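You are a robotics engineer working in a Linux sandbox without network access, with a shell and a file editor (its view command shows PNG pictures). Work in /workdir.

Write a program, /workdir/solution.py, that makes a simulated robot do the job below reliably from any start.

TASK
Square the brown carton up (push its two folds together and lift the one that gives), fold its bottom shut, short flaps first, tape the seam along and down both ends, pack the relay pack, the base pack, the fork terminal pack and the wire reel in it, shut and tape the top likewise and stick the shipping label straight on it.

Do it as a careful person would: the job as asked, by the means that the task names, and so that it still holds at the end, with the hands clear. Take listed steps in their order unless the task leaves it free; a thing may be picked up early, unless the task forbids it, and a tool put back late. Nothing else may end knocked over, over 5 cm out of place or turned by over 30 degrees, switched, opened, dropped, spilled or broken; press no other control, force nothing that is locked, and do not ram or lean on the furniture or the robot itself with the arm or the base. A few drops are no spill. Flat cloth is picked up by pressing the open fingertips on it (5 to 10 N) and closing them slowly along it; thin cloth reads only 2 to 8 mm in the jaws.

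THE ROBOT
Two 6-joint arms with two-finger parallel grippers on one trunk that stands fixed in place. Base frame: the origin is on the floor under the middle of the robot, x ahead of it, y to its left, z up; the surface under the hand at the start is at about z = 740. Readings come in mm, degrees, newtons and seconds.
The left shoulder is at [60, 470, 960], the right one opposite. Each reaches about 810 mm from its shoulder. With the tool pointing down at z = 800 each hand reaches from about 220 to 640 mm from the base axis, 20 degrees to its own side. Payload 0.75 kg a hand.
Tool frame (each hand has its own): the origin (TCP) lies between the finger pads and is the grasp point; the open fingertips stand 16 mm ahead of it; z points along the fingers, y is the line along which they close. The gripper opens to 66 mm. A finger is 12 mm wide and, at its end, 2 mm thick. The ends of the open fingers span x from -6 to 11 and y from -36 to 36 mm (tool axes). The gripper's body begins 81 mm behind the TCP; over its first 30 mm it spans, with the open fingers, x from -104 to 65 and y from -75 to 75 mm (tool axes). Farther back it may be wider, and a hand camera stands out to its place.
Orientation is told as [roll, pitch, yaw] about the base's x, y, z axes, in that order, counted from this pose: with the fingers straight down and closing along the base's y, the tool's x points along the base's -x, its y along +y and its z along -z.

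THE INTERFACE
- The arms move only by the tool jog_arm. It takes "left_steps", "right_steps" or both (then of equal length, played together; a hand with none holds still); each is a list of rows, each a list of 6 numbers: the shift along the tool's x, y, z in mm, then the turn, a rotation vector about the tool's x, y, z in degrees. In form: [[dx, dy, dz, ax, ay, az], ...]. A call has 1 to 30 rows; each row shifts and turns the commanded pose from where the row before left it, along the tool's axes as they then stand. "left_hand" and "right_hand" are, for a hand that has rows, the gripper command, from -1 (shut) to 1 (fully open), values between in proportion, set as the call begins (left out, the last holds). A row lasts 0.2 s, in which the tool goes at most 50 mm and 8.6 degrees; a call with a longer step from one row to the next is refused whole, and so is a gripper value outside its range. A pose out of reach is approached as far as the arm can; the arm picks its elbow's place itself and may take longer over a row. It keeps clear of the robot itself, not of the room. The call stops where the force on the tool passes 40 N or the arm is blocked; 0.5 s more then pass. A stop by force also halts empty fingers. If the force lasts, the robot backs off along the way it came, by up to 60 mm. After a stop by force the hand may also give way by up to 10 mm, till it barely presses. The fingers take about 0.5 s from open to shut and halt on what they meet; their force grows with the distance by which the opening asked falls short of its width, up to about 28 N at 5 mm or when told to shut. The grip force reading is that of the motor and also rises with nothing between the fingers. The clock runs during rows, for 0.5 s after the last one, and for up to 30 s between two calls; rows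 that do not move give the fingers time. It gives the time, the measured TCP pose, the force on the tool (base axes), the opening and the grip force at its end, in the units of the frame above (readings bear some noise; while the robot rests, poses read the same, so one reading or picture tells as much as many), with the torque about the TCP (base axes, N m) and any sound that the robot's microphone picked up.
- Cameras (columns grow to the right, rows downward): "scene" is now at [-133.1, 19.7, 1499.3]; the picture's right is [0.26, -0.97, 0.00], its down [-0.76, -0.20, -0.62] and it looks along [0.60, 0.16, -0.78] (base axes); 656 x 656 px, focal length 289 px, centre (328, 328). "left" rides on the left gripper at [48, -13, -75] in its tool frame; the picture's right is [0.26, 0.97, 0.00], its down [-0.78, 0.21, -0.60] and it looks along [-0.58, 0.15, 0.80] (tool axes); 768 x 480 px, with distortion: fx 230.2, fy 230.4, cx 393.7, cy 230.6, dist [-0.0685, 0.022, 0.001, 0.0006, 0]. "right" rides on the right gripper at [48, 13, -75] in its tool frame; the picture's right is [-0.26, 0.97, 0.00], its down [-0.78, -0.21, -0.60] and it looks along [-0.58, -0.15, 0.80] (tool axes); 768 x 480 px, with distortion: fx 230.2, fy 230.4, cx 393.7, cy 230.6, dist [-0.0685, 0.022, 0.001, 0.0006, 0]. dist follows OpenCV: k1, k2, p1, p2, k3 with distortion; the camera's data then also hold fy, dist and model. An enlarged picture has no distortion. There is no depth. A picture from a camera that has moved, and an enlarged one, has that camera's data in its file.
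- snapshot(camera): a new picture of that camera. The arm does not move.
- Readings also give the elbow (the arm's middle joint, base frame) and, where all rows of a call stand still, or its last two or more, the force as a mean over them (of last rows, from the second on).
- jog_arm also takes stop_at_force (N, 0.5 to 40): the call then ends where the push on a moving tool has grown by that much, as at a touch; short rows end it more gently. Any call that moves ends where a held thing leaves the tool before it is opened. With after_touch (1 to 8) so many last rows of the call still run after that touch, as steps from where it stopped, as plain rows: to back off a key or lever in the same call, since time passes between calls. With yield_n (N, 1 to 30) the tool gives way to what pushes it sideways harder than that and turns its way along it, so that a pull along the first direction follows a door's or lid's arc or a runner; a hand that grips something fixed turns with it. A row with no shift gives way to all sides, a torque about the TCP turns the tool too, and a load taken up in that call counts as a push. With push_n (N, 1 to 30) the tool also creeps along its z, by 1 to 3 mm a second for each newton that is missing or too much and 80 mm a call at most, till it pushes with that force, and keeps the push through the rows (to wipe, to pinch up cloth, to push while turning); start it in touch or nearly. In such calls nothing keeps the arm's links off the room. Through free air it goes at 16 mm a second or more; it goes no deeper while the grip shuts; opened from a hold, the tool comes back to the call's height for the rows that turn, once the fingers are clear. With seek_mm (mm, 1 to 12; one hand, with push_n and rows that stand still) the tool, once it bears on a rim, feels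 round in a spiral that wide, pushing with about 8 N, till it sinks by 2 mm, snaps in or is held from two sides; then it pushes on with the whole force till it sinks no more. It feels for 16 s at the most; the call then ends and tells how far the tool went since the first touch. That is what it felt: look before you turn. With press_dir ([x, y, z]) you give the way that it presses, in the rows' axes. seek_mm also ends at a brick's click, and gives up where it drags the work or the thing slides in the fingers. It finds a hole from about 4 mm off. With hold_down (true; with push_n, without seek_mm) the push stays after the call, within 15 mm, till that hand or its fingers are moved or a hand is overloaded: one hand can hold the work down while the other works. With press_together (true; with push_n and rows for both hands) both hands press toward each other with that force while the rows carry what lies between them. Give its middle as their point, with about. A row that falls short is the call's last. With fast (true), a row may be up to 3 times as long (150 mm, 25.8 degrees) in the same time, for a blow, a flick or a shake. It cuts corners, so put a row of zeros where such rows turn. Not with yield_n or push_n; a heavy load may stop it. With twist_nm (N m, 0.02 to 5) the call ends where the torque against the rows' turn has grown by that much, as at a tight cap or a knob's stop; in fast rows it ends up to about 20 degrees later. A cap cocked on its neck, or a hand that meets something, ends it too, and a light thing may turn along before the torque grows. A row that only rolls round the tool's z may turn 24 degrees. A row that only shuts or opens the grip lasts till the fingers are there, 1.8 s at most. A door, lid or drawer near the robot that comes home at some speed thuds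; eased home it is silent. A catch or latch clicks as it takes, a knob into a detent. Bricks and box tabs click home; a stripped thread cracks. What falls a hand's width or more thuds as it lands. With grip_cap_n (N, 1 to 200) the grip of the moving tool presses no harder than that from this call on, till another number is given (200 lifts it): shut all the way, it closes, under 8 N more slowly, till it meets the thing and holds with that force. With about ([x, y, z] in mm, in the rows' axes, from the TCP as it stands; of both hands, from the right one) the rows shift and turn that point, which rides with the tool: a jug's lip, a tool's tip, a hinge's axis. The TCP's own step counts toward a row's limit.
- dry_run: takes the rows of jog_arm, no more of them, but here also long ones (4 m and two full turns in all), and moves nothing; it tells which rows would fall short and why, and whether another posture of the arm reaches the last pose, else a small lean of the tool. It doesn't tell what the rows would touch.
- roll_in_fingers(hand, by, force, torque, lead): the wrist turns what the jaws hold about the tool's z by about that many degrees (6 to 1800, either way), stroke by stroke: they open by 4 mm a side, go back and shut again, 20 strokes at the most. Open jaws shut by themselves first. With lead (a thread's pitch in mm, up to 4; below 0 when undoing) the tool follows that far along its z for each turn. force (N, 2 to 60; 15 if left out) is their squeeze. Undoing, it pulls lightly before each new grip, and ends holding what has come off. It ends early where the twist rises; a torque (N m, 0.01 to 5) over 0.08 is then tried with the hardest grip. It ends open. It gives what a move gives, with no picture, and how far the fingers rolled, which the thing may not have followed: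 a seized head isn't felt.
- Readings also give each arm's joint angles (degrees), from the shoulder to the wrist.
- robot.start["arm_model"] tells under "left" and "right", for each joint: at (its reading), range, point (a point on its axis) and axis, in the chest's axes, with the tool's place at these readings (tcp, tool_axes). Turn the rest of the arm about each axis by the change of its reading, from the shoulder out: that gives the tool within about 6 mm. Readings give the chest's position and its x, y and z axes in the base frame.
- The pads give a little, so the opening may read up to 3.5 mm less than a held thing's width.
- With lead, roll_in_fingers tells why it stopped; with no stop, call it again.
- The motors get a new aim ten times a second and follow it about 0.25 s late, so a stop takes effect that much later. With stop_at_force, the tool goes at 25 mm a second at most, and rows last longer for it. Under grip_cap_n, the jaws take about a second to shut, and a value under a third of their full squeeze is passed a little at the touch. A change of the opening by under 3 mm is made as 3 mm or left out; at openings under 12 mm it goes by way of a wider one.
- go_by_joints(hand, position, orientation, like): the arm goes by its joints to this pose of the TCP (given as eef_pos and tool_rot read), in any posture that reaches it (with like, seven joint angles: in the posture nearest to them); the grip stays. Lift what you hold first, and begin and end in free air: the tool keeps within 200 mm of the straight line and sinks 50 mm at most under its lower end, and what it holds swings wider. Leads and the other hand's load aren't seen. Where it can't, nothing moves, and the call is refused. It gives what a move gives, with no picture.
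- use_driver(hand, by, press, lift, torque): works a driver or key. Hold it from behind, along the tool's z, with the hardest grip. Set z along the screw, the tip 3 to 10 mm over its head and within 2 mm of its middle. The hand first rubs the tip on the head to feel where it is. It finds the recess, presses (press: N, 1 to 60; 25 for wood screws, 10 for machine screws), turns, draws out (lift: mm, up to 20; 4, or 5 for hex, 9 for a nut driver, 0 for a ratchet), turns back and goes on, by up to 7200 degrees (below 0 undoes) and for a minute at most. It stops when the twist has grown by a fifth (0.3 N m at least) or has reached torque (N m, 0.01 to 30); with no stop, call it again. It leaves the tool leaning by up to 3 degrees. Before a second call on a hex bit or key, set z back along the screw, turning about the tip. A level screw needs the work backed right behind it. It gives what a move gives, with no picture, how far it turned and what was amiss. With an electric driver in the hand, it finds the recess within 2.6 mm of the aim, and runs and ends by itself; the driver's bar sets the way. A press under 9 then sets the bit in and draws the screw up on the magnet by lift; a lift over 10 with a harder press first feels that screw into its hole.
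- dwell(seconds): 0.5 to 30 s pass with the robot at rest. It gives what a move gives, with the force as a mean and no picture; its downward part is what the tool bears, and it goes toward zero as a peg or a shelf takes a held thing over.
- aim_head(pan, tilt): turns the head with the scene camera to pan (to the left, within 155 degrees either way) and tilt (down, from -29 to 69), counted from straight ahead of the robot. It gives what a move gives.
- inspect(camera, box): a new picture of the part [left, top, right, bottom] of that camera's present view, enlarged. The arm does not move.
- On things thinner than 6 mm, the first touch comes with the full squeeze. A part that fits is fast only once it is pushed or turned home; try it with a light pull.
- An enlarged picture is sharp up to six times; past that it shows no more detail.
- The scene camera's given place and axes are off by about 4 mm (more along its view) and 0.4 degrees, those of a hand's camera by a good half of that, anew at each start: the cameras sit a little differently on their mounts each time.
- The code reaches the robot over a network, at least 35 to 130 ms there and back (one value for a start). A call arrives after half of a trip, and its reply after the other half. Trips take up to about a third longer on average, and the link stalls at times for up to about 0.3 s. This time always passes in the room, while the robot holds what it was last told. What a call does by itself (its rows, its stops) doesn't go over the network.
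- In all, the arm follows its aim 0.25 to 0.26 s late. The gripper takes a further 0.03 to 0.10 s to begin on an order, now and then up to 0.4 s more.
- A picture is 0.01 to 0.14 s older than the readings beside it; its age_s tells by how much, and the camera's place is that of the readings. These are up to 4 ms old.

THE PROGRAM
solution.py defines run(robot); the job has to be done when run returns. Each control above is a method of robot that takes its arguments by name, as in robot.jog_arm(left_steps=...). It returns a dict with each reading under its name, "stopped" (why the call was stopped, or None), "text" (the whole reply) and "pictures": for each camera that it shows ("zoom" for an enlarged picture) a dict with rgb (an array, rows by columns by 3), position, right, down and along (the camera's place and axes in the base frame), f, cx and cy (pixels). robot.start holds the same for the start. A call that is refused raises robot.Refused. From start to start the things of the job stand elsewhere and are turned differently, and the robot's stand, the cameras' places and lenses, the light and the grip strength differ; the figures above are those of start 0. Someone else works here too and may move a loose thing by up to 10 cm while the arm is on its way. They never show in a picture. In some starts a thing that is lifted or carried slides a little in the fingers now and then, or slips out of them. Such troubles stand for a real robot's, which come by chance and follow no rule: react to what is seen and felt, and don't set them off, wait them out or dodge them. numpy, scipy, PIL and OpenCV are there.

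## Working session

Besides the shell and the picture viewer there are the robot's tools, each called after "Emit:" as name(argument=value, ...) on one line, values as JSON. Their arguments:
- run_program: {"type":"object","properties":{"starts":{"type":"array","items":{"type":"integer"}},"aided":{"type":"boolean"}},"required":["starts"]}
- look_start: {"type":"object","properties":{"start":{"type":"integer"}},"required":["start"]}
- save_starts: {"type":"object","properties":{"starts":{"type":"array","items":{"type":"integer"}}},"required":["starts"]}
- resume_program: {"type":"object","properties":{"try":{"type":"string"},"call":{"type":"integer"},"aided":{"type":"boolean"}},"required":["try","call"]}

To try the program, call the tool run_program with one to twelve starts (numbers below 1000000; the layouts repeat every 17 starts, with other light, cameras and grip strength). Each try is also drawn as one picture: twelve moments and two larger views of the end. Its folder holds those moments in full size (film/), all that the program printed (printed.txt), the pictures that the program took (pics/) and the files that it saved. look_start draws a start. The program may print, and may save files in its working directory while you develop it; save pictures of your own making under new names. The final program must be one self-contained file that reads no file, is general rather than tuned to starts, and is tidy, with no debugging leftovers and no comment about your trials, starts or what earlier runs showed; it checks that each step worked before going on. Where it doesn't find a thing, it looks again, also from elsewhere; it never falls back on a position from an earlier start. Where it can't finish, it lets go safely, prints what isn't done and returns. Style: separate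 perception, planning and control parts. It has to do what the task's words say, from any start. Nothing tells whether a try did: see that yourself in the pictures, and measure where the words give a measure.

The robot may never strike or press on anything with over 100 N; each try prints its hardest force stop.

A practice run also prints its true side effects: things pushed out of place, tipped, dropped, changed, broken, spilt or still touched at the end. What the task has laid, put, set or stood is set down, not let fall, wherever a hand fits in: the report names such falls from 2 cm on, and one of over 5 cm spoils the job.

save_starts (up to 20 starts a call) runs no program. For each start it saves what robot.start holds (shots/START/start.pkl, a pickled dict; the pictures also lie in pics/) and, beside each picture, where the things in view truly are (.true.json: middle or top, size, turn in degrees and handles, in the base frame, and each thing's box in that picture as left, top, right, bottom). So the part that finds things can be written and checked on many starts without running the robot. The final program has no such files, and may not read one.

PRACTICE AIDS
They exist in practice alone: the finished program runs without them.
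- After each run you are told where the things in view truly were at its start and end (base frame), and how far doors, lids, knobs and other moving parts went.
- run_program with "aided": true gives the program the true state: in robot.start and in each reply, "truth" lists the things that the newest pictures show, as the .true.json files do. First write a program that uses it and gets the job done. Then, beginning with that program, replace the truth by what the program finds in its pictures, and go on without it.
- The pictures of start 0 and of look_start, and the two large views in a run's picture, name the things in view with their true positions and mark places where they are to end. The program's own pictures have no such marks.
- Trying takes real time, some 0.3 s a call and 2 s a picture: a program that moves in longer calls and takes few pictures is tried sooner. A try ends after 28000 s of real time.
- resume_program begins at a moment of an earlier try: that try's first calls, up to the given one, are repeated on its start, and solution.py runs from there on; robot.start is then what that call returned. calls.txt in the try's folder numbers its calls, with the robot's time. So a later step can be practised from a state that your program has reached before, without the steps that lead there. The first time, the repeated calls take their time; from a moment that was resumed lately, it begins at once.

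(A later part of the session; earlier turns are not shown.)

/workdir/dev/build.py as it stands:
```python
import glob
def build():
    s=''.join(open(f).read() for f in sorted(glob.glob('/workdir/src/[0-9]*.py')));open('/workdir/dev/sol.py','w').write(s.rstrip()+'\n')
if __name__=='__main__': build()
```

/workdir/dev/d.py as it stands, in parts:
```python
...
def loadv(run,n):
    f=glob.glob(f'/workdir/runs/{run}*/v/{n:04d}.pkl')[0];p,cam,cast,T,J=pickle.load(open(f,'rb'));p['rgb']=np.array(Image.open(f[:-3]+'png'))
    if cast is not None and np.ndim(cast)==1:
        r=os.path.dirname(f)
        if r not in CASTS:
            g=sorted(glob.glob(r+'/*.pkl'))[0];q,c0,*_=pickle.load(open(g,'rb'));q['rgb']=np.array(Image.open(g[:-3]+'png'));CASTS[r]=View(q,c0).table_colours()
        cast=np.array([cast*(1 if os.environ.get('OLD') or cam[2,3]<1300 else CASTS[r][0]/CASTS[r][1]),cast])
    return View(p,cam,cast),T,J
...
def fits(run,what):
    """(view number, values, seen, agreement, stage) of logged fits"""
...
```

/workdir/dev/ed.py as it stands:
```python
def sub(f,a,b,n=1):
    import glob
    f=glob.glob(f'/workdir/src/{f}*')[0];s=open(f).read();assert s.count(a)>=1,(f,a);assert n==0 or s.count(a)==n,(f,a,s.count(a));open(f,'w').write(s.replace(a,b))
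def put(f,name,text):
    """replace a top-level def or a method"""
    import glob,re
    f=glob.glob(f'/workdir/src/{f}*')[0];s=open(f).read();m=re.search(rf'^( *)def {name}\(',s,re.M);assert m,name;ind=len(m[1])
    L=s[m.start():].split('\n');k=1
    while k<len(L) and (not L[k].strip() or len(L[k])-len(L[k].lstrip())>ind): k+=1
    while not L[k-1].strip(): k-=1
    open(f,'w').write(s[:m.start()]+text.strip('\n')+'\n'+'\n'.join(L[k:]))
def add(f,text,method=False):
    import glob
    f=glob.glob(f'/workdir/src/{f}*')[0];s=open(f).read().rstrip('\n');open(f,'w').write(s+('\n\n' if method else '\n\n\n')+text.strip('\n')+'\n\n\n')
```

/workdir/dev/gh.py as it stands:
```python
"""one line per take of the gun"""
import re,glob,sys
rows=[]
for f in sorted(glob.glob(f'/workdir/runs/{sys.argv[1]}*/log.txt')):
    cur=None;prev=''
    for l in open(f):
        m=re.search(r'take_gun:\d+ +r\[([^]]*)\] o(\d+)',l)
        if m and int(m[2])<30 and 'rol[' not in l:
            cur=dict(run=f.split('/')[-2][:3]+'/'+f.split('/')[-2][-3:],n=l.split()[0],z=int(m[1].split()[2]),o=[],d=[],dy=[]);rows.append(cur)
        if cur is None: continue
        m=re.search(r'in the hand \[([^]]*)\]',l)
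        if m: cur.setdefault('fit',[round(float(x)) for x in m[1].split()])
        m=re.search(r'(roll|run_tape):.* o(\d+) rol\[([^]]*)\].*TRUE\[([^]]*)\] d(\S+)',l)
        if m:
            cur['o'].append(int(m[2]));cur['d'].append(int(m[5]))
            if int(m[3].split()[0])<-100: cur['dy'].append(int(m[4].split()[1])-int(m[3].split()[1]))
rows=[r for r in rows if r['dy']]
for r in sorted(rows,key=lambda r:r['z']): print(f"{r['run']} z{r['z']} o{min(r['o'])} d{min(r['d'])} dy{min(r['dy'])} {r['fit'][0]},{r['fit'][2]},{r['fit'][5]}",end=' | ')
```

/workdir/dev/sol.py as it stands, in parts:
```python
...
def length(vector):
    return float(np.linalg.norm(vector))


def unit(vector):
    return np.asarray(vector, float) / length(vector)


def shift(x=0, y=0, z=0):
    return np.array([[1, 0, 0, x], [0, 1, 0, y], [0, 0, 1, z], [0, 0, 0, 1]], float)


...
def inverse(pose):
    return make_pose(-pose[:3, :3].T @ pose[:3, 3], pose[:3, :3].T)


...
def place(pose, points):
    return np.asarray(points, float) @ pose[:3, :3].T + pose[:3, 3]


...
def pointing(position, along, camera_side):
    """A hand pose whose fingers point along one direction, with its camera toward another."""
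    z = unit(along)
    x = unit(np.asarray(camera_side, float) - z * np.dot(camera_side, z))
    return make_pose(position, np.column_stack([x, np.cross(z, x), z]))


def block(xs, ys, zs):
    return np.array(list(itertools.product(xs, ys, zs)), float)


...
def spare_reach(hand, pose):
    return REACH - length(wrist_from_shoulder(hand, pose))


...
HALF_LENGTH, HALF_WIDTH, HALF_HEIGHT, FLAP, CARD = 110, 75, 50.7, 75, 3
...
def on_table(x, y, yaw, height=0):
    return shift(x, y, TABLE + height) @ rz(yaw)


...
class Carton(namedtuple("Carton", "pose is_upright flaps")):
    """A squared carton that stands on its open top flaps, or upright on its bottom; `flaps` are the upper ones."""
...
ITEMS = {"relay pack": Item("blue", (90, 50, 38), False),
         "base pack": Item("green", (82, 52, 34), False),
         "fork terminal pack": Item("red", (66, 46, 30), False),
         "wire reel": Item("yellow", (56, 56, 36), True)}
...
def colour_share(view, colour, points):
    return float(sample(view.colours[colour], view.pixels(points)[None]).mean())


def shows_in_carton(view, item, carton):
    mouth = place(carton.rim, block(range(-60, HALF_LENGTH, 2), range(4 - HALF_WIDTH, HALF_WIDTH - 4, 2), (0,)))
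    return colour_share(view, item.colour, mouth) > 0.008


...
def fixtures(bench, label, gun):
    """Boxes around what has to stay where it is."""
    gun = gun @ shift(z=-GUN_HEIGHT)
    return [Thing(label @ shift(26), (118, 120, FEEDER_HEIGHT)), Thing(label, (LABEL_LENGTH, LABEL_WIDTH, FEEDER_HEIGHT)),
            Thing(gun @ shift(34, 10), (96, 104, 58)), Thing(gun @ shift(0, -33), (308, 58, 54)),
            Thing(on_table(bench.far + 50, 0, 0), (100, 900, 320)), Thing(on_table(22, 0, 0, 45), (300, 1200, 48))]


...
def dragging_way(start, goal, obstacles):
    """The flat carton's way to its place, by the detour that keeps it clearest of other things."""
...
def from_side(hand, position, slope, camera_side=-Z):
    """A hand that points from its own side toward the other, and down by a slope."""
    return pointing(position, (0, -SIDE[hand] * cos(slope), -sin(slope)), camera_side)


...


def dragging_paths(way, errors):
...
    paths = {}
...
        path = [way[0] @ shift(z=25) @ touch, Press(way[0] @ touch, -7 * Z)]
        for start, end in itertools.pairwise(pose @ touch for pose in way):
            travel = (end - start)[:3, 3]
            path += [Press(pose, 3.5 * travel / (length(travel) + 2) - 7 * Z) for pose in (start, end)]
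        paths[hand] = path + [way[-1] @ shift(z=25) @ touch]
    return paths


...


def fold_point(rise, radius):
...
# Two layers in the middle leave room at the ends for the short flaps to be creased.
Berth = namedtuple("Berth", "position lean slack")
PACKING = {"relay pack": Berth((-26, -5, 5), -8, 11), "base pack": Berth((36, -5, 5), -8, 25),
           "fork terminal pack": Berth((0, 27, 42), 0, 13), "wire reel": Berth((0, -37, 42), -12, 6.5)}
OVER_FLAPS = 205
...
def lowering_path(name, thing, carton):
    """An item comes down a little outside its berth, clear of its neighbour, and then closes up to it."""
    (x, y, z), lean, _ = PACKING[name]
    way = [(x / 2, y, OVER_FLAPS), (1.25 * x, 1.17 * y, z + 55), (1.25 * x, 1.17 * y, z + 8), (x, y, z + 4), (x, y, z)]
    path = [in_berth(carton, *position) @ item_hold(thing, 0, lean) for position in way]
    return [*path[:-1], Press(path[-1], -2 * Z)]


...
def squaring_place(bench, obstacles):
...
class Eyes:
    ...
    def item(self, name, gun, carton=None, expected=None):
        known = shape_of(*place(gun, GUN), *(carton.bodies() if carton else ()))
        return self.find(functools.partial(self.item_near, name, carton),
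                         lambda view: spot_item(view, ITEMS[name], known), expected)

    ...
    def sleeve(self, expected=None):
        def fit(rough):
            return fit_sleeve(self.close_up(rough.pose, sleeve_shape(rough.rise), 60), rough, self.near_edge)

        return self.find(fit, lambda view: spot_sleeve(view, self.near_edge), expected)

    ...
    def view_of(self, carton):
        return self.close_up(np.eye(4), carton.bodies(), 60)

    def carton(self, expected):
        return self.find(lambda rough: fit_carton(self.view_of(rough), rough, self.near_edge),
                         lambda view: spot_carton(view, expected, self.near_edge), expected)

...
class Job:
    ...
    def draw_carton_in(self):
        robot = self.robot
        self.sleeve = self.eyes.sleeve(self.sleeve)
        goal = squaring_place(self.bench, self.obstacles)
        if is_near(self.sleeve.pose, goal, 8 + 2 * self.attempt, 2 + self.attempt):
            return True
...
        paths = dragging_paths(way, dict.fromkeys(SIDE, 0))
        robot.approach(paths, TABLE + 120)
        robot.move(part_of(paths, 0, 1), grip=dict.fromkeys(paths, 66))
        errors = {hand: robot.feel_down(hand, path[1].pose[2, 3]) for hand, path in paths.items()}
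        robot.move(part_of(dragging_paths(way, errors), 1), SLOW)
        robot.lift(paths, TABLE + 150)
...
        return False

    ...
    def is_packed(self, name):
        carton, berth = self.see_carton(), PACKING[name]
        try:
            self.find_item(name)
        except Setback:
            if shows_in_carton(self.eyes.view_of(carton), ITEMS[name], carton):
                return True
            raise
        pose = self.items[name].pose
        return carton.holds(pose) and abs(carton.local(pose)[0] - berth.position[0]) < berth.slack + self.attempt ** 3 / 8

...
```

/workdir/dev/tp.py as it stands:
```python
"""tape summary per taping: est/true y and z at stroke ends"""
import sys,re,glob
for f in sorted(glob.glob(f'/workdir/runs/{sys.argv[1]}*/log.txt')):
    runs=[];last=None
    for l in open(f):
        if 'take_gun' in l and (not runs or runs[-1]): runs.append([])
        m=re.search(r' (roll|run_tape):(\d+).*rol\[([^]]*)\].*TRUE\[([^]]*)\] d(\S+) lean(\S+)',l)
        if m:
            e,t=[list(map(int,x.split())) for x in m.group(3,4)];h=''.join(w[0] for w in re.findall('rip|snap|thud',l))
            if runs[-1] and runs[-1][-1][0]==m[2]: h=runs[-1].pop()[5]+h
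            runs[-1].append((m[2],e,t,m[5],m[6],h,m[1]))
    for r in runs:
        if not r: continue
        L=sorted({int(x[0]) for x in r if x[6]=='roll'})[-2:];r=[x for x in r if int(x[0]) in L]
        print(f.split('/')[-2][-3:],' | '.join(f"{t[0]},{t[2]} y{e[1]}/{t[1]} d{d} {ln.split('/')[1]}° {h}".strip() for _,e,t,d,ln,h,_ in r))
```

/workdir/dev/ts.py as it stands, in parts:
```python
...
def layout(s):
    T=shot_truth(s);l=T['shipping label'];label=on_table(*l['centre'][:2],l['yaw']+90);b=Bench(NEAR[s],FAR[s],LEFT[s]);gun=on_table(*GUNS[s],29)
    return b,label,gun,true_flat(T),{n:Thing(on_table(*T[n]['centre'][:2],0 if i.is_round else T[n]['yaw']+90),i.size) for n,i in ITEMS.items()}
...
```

```bash
cd /workdir/dev; python3 - <<'E'
from ed import *
put('44','dragging_paths','''
def dragging_touches(flat):
    """The hands on the flat carton, in its frame: both where the left one, leaning far out, reaches it."""
    spot = place(flat, (-30, 70, 9))
    left = pointing(spot, unit((spot - SHOULDER["left"]) * (1, 1, 0)) * cos(55) - Z * sin(55), -Z)
    if spare_reach("left", left) < 10:
        return {"right": from_side("right", (0, -75, 9), 75)}
    return {"right": from_side("right", (0, -190, 10), 75), "left": inverse(flat) @ left}


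def dragging_paths(way, errors):
    """Open fingertips press on the flat carton and pull against the table's friction."""
    paths = {}
    for hand, planned in dragging_touches(way[0]).items():
        touch = shift(z=errors[hand]) @ planned
        path = [way[0] @ shift(z=25) @ touch, Press(way[0] @ touch, -7 * Z)]
        for start, end in itertools.pairwise(pose @ touch for pose in way):
            travel = (end - start)[:3, 3]
            path += [Press(pose, 3.5 * travel / (length(travel) + 2) - 7 * Z) for pose in (start, end)]
        paths[hand] = path + [way[-1] @ shift(z=25) @ touch]
    return paths


def dragging_goal(flat, goal):
    """One hand alone cannot steer the carton, so it only brings it half the way, into the other's reach."""
    return goal if len(dragging_touches(flat)) == 2 else shift(*(goal - flat)[:3, 3] / 2) @ flat
''')
sub('60','way = dragging_way(self.sleeve.pose, goal, self.obstacles)','way = dragging_way(self.sleeve.pose, dragging_goal(self.sleeve.pose, goal), self.obstacles)')
sub('60','self.sleeve = self.sleeve._replace(pose=goal)','self.sleeve = self.sleeve._replace(pose=way[-1])')
E
python3 fake.py; python3 gh.py 105; python3 tp.py 105 | cut -c1-220 | head -70
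```

```text
0 2.draw_carton_in:2018l q5=5
1 2.draw_carton_in:2018l q5=5
2 2.draw_carton_in:2018l q5=2 | 2.draw_carton_in:2019l q5=3
3 
4 2.draw_carton_in:2018l q5=4 | 2.draw_carton_in:2019l q5=4
5 
6 
7 2.draw_carton_in:2018l q5=4 | 2.draw_carton_in:2019l q5=8
8 
9 2.draw_carton_in:2018l q5=5
10 2.draw_carton_in:2018l q5=5
11 2.draw_carton_in:2018l q5=3 | 2.draw_carton_in:2019l q5=7
12 2.draw_carton_in:2018l q5=6
13 2.draw_carton_in:2018l q5=1 | 2.draw_carton_in:2019l q5=3
14 
15 FAIL drawing the carton to the middle: a joint of the left arm would reach its end draw_carton_in:2018 move:1685 
16 FAIL drawing the carton to the middle: a joint of the left arm would reach its end draw_carton_in:2019 lift:1764 2.draw_carton_in:2016l lim=-5 | 2.draw_carton_in:2018l q5=1 | 2.draw_carton_in:2018l lim=-5 | 2.draw_carton_in:2018l clr=6
105/140 z9 o22 d-2 dy2 6,0,1 | 105/143 z9 o22 d0 dy9 11,3,1 | 105/140 z10 o22 d-1 dy8 6,-2,0 | 105/143 z10 o22 d1 dy13 9,1,1 | 105/130 z11 o22 d0 dy7 11,1,1 | 105/130 z12 o22 d0 dy4 10,2,1 | 105/141 z12 o22 d-4 dy-6 12,3,0 | 105/110 z14 o22 d-5 dy-1 5,3,1 | 105/110 z14 o22 d-4 dy3 4,2,1 | 105/122 z14 o22 d-4 dy-28 9,0,0 | 105/122 z14 o22 d-4 dy-2 6,3,0 | 105/131 z14 o22 d0 dy-9 4,0,0 | 105/122 z15 o22 d-2 dy1 4,3,1 | 105/131 z15 o22 d-2 dy-8 4,-2,0 | 105/136 z15 o22 d-2 dy2 1,1,0 | 105/136 z15 o22 d-1 dy3 3,1,0 | 105/145 z16 o22 d-1 dy-2 3,3,0 | 105/105 z17 o22 d-2 dy0 5,1,0 | 105/105 z18 o22 d-1 dy5 6,0,0 | 105/111 z18 o22 d-3 dy-4 -2,1,0 | 105/145 z18 o22 d-2 dy0 5,-2,-1 | 105/111 z19 o22 d-1 dy-15 -2,0,0 | 105/111 z21 o22 d-2 dy-3 -1,-2,-1 | 105 130,-43 y-2/2 d4 -1° r | 132,37 y1/7 d1 0° r | 93,15 y2/6 d3 1° r | 66,16 y1/5 d4 0° r | 64,14 y2/5 d5 -0° | -101,16 y1/1 d6 -0° rrrrr | -120,-16 y-1/0 d0 0° r | -138,43 y2/2 d-0 1° r
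105 128,-45 y-4/0 d4 -1° r | 132,30 y-5/-1 d1 -0° r | 93,14 y1/5 d3 1° r | 64,14 y-1/4 d3 0° r | 63,15 y-1/4 d6 1° | -102,14 y-1/5 d6 1° rrrrr | -124,-15 y0/6 d2 1° r | -135,52 y1/8 d2 2° r
110 130,-46 y-1/5 d6 0° | 133,32 y-1/-3 d-0 0° rr | 105,14 y10/7 d3 -1° r | 78,14 y6/5 d5 -1° r | 78,15 y9/7 d6 -1° | -86,15 y7/7 d7 -1° rrrrr | -113,-20 y1/1 d-4 -1° r | -131,37 y4/3 d-5 0° r
110 128,-43 y-1/4 d6 -0° r | 130,29 y-4/0 d1 0° r | 100,16 y3/5 d3 0° r | 72,16 y-1/4 d4 0° r | 70,15 y3/4 d6 -1° | -94,15 y2/5 d7 -0° rrrrr | -125,-14 y2/7 d-3 1° r | -136,41 y4/7 d-4 1° r
111 127,-47 y-3/4 d5 -0° r | 131,31 y-3/3 d0 0° r | 104,14 y1/3 d4 1° r | 74,14 y-1/1 d5 0° r | 73,15 y0/3 d7 1° | -91,14 y0/-2 d7 1° rrrrr | -121,-19 y0/-4 d-3 0° r | -135,42 y4/2 d-3 1° r
111 126,-50 y-1/5 d5 -1° r | 128,23 y-2/3 d-0 -0° srsrr | 107,16 y4/5 d5 1° r | 74,14 y2/3 d6 -0° r | 74,15 y4/6 d7 1° r | -90,16 y2/-11 d10 -4° rrs | -124,-20 y2/-11 d-1 -3° | -134,41 y4/-7 d-0 -3°
111 126,-49 y-3/3 d5 -1° r | 128,27 y-3/3 d1 0° r | 101,14 y3/4 d4 1° r | 72,15 y-2/3 d6 1° r | 71,15 y1/4 d6 1° | -91,16 y1/1 d7 1° rrrrr | -125,-16 y2/1 d-2 -0° r | -136,50 y6/3 d-0 -0° r
122 124,-46 y-2/2 d6 -0° | 133,35 y-3/3 d2 0° rr | 95,15 y-1/2 d4 0° r | 65,15 y-4/2 d6 1° r | 65,15 y-2/1 d7 0° | -103,14 y-2/0 d8 0° rrrrr | -118,-13 y-2/1 d2 1° r | -135,39 y1/2 d-1 0° r
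122 129,-48 y-2/5 d7 -0° | 129,28 y-3/-4 d0 -0° r | 94,15 y8/8 d3 -1° sr | 65,16 y5/4 d5 -2° r | 64,16 y9/6 d6 -2° | -98,17 y2/-14 d9 -6° rs | -125,-20 y0/-21 d-3 -7° | -146,38 y4/-24 d-4 -8°
122 127,-47 y-2/5 d8 1° r | 126,28 y-4/-1 d0 0° r | 97,16 y6/6 d5 -0° r | 66,14 y2/6 d6 0° r | 65,15 y6/7 d6 0° | -98,14 y1/1 d7 -0° rrrrr | -125,-22 y1/-1 d-2 -1° r | -142,36 y3/2 d-3 1° rsr
130 128,-40 y-4/0 d4 -1° r | 131,36 y-4/0 d2 0° r | 91,15 y0/6 d2 -0° r | 59,15 y-2/6 d3 -0° r | 58,14 y0/6 d3 -1° | -105,16 y0/10 d4 0° rrrrr | -122,-9 y-1/8 d1 -0° r | -138,54 y2/12 d2 1° r
130 127,-41 y-2/3 d4 -1° r | 134,34 y-1/6 d2 0° r | 93,15 y1/6 d3 1° r | 62,14 y-2/4 d3 0° r | 60,14 y1/6 d4 1° | -102,14 y-2/6 d5 1° rrrrr | -123,-25 y-5/3 d1 -1° r | -141,36 y-2/6 d1 -1°
131 126,-44 y0/6 d7 -0° | 129,38 y0/5 d1 0° rr | 95,15 y-1/0 d5 1° r | 65,14 y-2/0 d7 1° r | 64,14 y-1/-1 d7 1° | -101,15 y-1/-6 d8 1° rrrrr | -124,-12 y0/-2 d1 1° r | -146,50 y2/0 d1 0° r
131 126,-44 y-3/0 d8 -0° r | 132,33 y-4/0 d2 -0° r | 93,14 y-2/-2 d4 1° r | 65,14 y-5/-4 d6 1° r | 63,15 y-2/-2 d7 1° | -102,15 y-2/-6 d8 1° rrrrr | -124,-24 y-2/-9 d-2 -1° r | -146,39 y3/-4 d-1 1°
136 129,-43 y-3/5 d3 -1° r | 136,36 y-3/4 d1 -0° r | 99,16 y-1/5 d4 1° r | 68,14 y-2/5 d4 1° r | 67,15 y-1/6 d5 2° | -95,15 y0/6 d6 2° rrrrr | -119,-15 y-1/1 d-1 0° r | -136,48 y1/4 d-1 2° r
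136 127,-44 y-4/3 d4 -1° r | 127,32 y-5/4 d0 -0° r | 91,13 y0/7 d1 2° r | 64,16 y-2/3 d3 1° r | 63,15 y1/5 d4 1° | -101,16 y0/3 d5 1° rrrrr | -126,-14 y-1/6 d1 1° r | -137,49 y2/7 d0 1° r
140 131,-39 y-3/0 d5 -0° r | 133,37 y-4/-1 d1 0° r | 100,16 y3/5 d3 -0° r | 71,15 y1/7 d3 0° r | 69,15 y1/5 d4 0° | -92,14 y3/11 d5 1° rrrrr | -113,-14 y0/3 d-2 -1° r | -132,46 y4/6 d-2 -0° r
140 127,-42 y-3/-1 d6 -0° r | 129,33 y-4/2 d1 1° r | 95,15 y2/5 d2 0° r | 65,15 y-1/2 d3 -0° r | 64,15 y1/3 d4 -0° | -99,14 y-1/8 d5 2° rrrrr | -124,-9 y0/10 d1 2° r | -132,53 y3/13 d1 2° r
141 125,-41 y0/3 d7 1° | 132,36 y-4/-1 d2 1° rr | 92,14 y3/2 d3 -0° r | 64,15 y0/3 d6 1° r | 62,15 y2/4 d6 1° | -104,15 y-2/-4 d9 -0° rrrrr | -126,-16 y-1/-6 d-3 -1° r | -147,43 y3/-3 d-4 -0° r
143 127,-39 y-1/4 d4 -1° r | 134,42 y0/8 d2 0° r | 95,16 y-2/6 d3 1° r | 63,15 y-1/6 d3 -0° r | 63,15 y-2/7 d4 1° | -103,15 y-2/7 d4 0° rrrrr | -121,-9 y-1/10 d2 1° r | -135,54 y2/13 d2 2°
143 127,-38 y-3/-3 d4 -2° r | 134,40 y-2/1 d2 -1° r | 94,14 y0/5 d2 0° r | 66,15 y-3/5 d3 -0° r | 65,14 y-3/3 d4 -1° | -98,14 y0/13 d6 -0° rrrrr | -115,-11 y-1/12 d2 0° r | -133,54 y3/18 d2 1° r
145 127,-46 y-3/0 d3 -2° r | 132,31 y-3/4 d1 -1° r | 110,14 y0/-4 d3 -2° r | 81,14 y-3/-5 d5 -1° r | 80,14 y0/-2 d6 -1° | -84,13 y2/1 d6 -1° rrrrr | -105,-17 y-2/-3 d1 -1° r | -121,49 y2/2 d1 0° r
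145 128,-46 y-4/3 d4 -1° r | 135,27 y-4/3 d1 -0° r | 101,16 y2/3 d3 -0° r | 71,15 y-2/1 d3 -0° r | 71,16 y0/2 d5 -0° | -92,15 y-3/-2 d6 -1° rrrrr | -125,-14 y0/5 d-2 0° r | -133,50 y4/5 d-0 -1° r
```

```bash
cd /workdir/dev; python3 - <<'E'
from ed import *
put('44','dragging_touches','''
def dragging_touches(flat):
    """The hands on the flat carton, in its frame: both wherever the left one reaches it."""
    left = from_side("left", place(flat, (-30, 70, 9)), 64)
    if spare_reach("left", left) < 10:
        return {"right": from_side("right", (0, -75, 9), 75)}
    return {"right": from_side("right", (0, -190, 10), 75), "left": inverse(flat) @ left}
''')
E
cat > t1.py <<'E'
from ts import *
for s in range(17):
    b,label,gun,flat,items=layout(s);goal=squaring_place(b,fixtures(b,label,gun));g=dragging_goal(flat,goal)
    print(s,len(dragging_touches(flat)),[len(dragging_touches(g@rz(a))) for a in (-15,0,15)],end=' | ')
E
python3 t1.py; echo; python3 fake.py
```

```text
0 2 [2, 2, 2] | 1 2 [2, 2, 2] | 2 1 [2, 2, 2] | 3 2 [2, 2, 2] | 4 1 [2, 2, 2] | 5 2 [2, 2, 2] | 6 1 [1, 2, 2] | 7 2 [2, 2, 2] | 8 1 [2, 2, 1] | 9 2 [2, 2, 2] | 10 2 [2, 2, 2] | 11 2 [2, 2, 2] | 12 1 [2, 2, 2] | 13 1 [2, 2, 2] | 14 1 [2, 2, 2] | 15 2 [2, 2, 2] | 16 2 [2, 2, 2] | 
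0 
1 
2 
3 
4 
5 
6 
7 
8 
9 
10 
11 
12 
13 
14 
15 
16 
```

```bash
cd /workdir/dev; cat > t_mouth.py <<'E'
from d import *
for run in sorted(glob.glob('/workdir/runs/10[35]_*')):
    r=os.path.basename(run);F=fits(r,'carton');o=[]
    for st in (11,12,13,14,15):
        f=[x for x in F if x[4]==st]
        if not f: continue
        n,val=f[0][:2];v,T,J=loadv(r,n);c=Carton(on_table(*val[:3]),True,tuple(val[4:]))
        mouth = place(c.rim, block(range(-60, HALF_LENGTH, 2), range(4 - HALF_WIDTH, HALF_WIDTH - 4, 2), (0,)))
        o.append(','.join(f'{colour_share(v,ITEMS[k].colour,mouth)*1000:.0f}' for k in PACKING))
    if o: print(r,*o)
E
python3 t_mouth.py
```

```text
103_start108 0,0,1,1 20,0,2,1 19,93,3,0 6,45,92,0 0,17,93,65
103_start123 0,0,5,9 8,0,5,7 9,67,8,0 1,29,105,0 0,11,108,50
103_start124 0,0,0,0 19,0,0,0 20,89,1,1 9,49,93,0 1,16,94,61
103_start133 0,0,5,15 11,0,7,9 14,68,8,0 3,29,103,0 1,11,104,55
103_start135 0,0,2,0 18,0,2,0 22,90,2,0 10,47,91,0 3,15,95,61
103_start136 0,0,1,1 17,0,1,1 23,88,2,1 9,43,90,1
103_start137 0,0,4,14 12,0,6,10 15,80,10,2 3,36,106,2 0,13,108,59
105_start105 0,0,1,1 10,0,1,1 12,85,1,2 2,44,92,2 0,13,94,59
105_start110 0,0,0,1 19,0,0,0 20,96,2,0 9,46,97,0 0,16,97,59
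105_start111 0,0,1,2 17,0,1,2 20,96,3,1 6,45,94,1 6,44,95,1
105_start122 0,0,6,7 14,0,5,5 18,89,8,2 5,44,102,2 0,15,101,63
105_start130 0,0,4,1 15,0,3,1 21,92,4,0 9,41,97,0 9,41,95,0
105_start131 0,0,3,0 17,0,3,0 21,93,3,0 7,41,95,0 0,19,97,58
105_start136 0,0,1,2 19,0,1,2 24,91,1,1 8,44,89,1 2,18,87,63
105_start140 0,0,0,1 17,0,0,1 21,89,1,0 9,47,93,0 0,16,95,64
105_start145 0,0,2,0 17,0,3,0 20,92,5,1 7,43,99,0 6,43,99,0
```

```bash
cd /workdir/dev; python3 - <<'E'
from ed import *
put('35','shows_in_carton','''
def share_in_carton(view, item, carton):
    """How much of the carton's mouth shows an item's colour."""
    mouth = place(carton.rim, block(range(-60, HALF_LENGTH, 2), range(4 - HALF_WIDTH, HALF_WIDTH - 4, 2), (0,)))
    return colour_share(view, item.colour, mouth)
''')
sub('47','''Berth = namedtuple("Berth", "position lean slack")
PACKING = {"relay pack": Berth((-26, -5, 5), -8, 11), "base pack": Berth((36, -5, 5), -8, 25),
           "fork terminal pack": Berth((0, 27, 42), 0, 13), "wire reel": Berth((0, -37, 42), -12, 6.5)}''','''Berth = namedtuple("Berth", "position lean slack least_share")
PACKING = {"relay pack": Berth((-26, -5, 5), -8, 11, 0.004),
           "base pack": Berth((36, -5, 5), -8, 25, 0.01),
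           "fork terminal pack": Berth((0, 27, 42), 0, 13, 0.03),
           "wire reel": Berth((0, -37, 42), -12, 6.5, 0.015)}''')
sub('47','(x, y, z), lean, _ = PACKING[name]','(x, y, z), lean, *_ = PACKING[name]')
sub('60','if shows_in_carton(self.eyes.view_of(carton), ITEMS[name], carton):','if share_in_carton(self.eyes.view_of(carton), ITEMS[name], carton) > berth.least_share:')
E
python3 fake.py 0 8
```

```text
0 
8 
```

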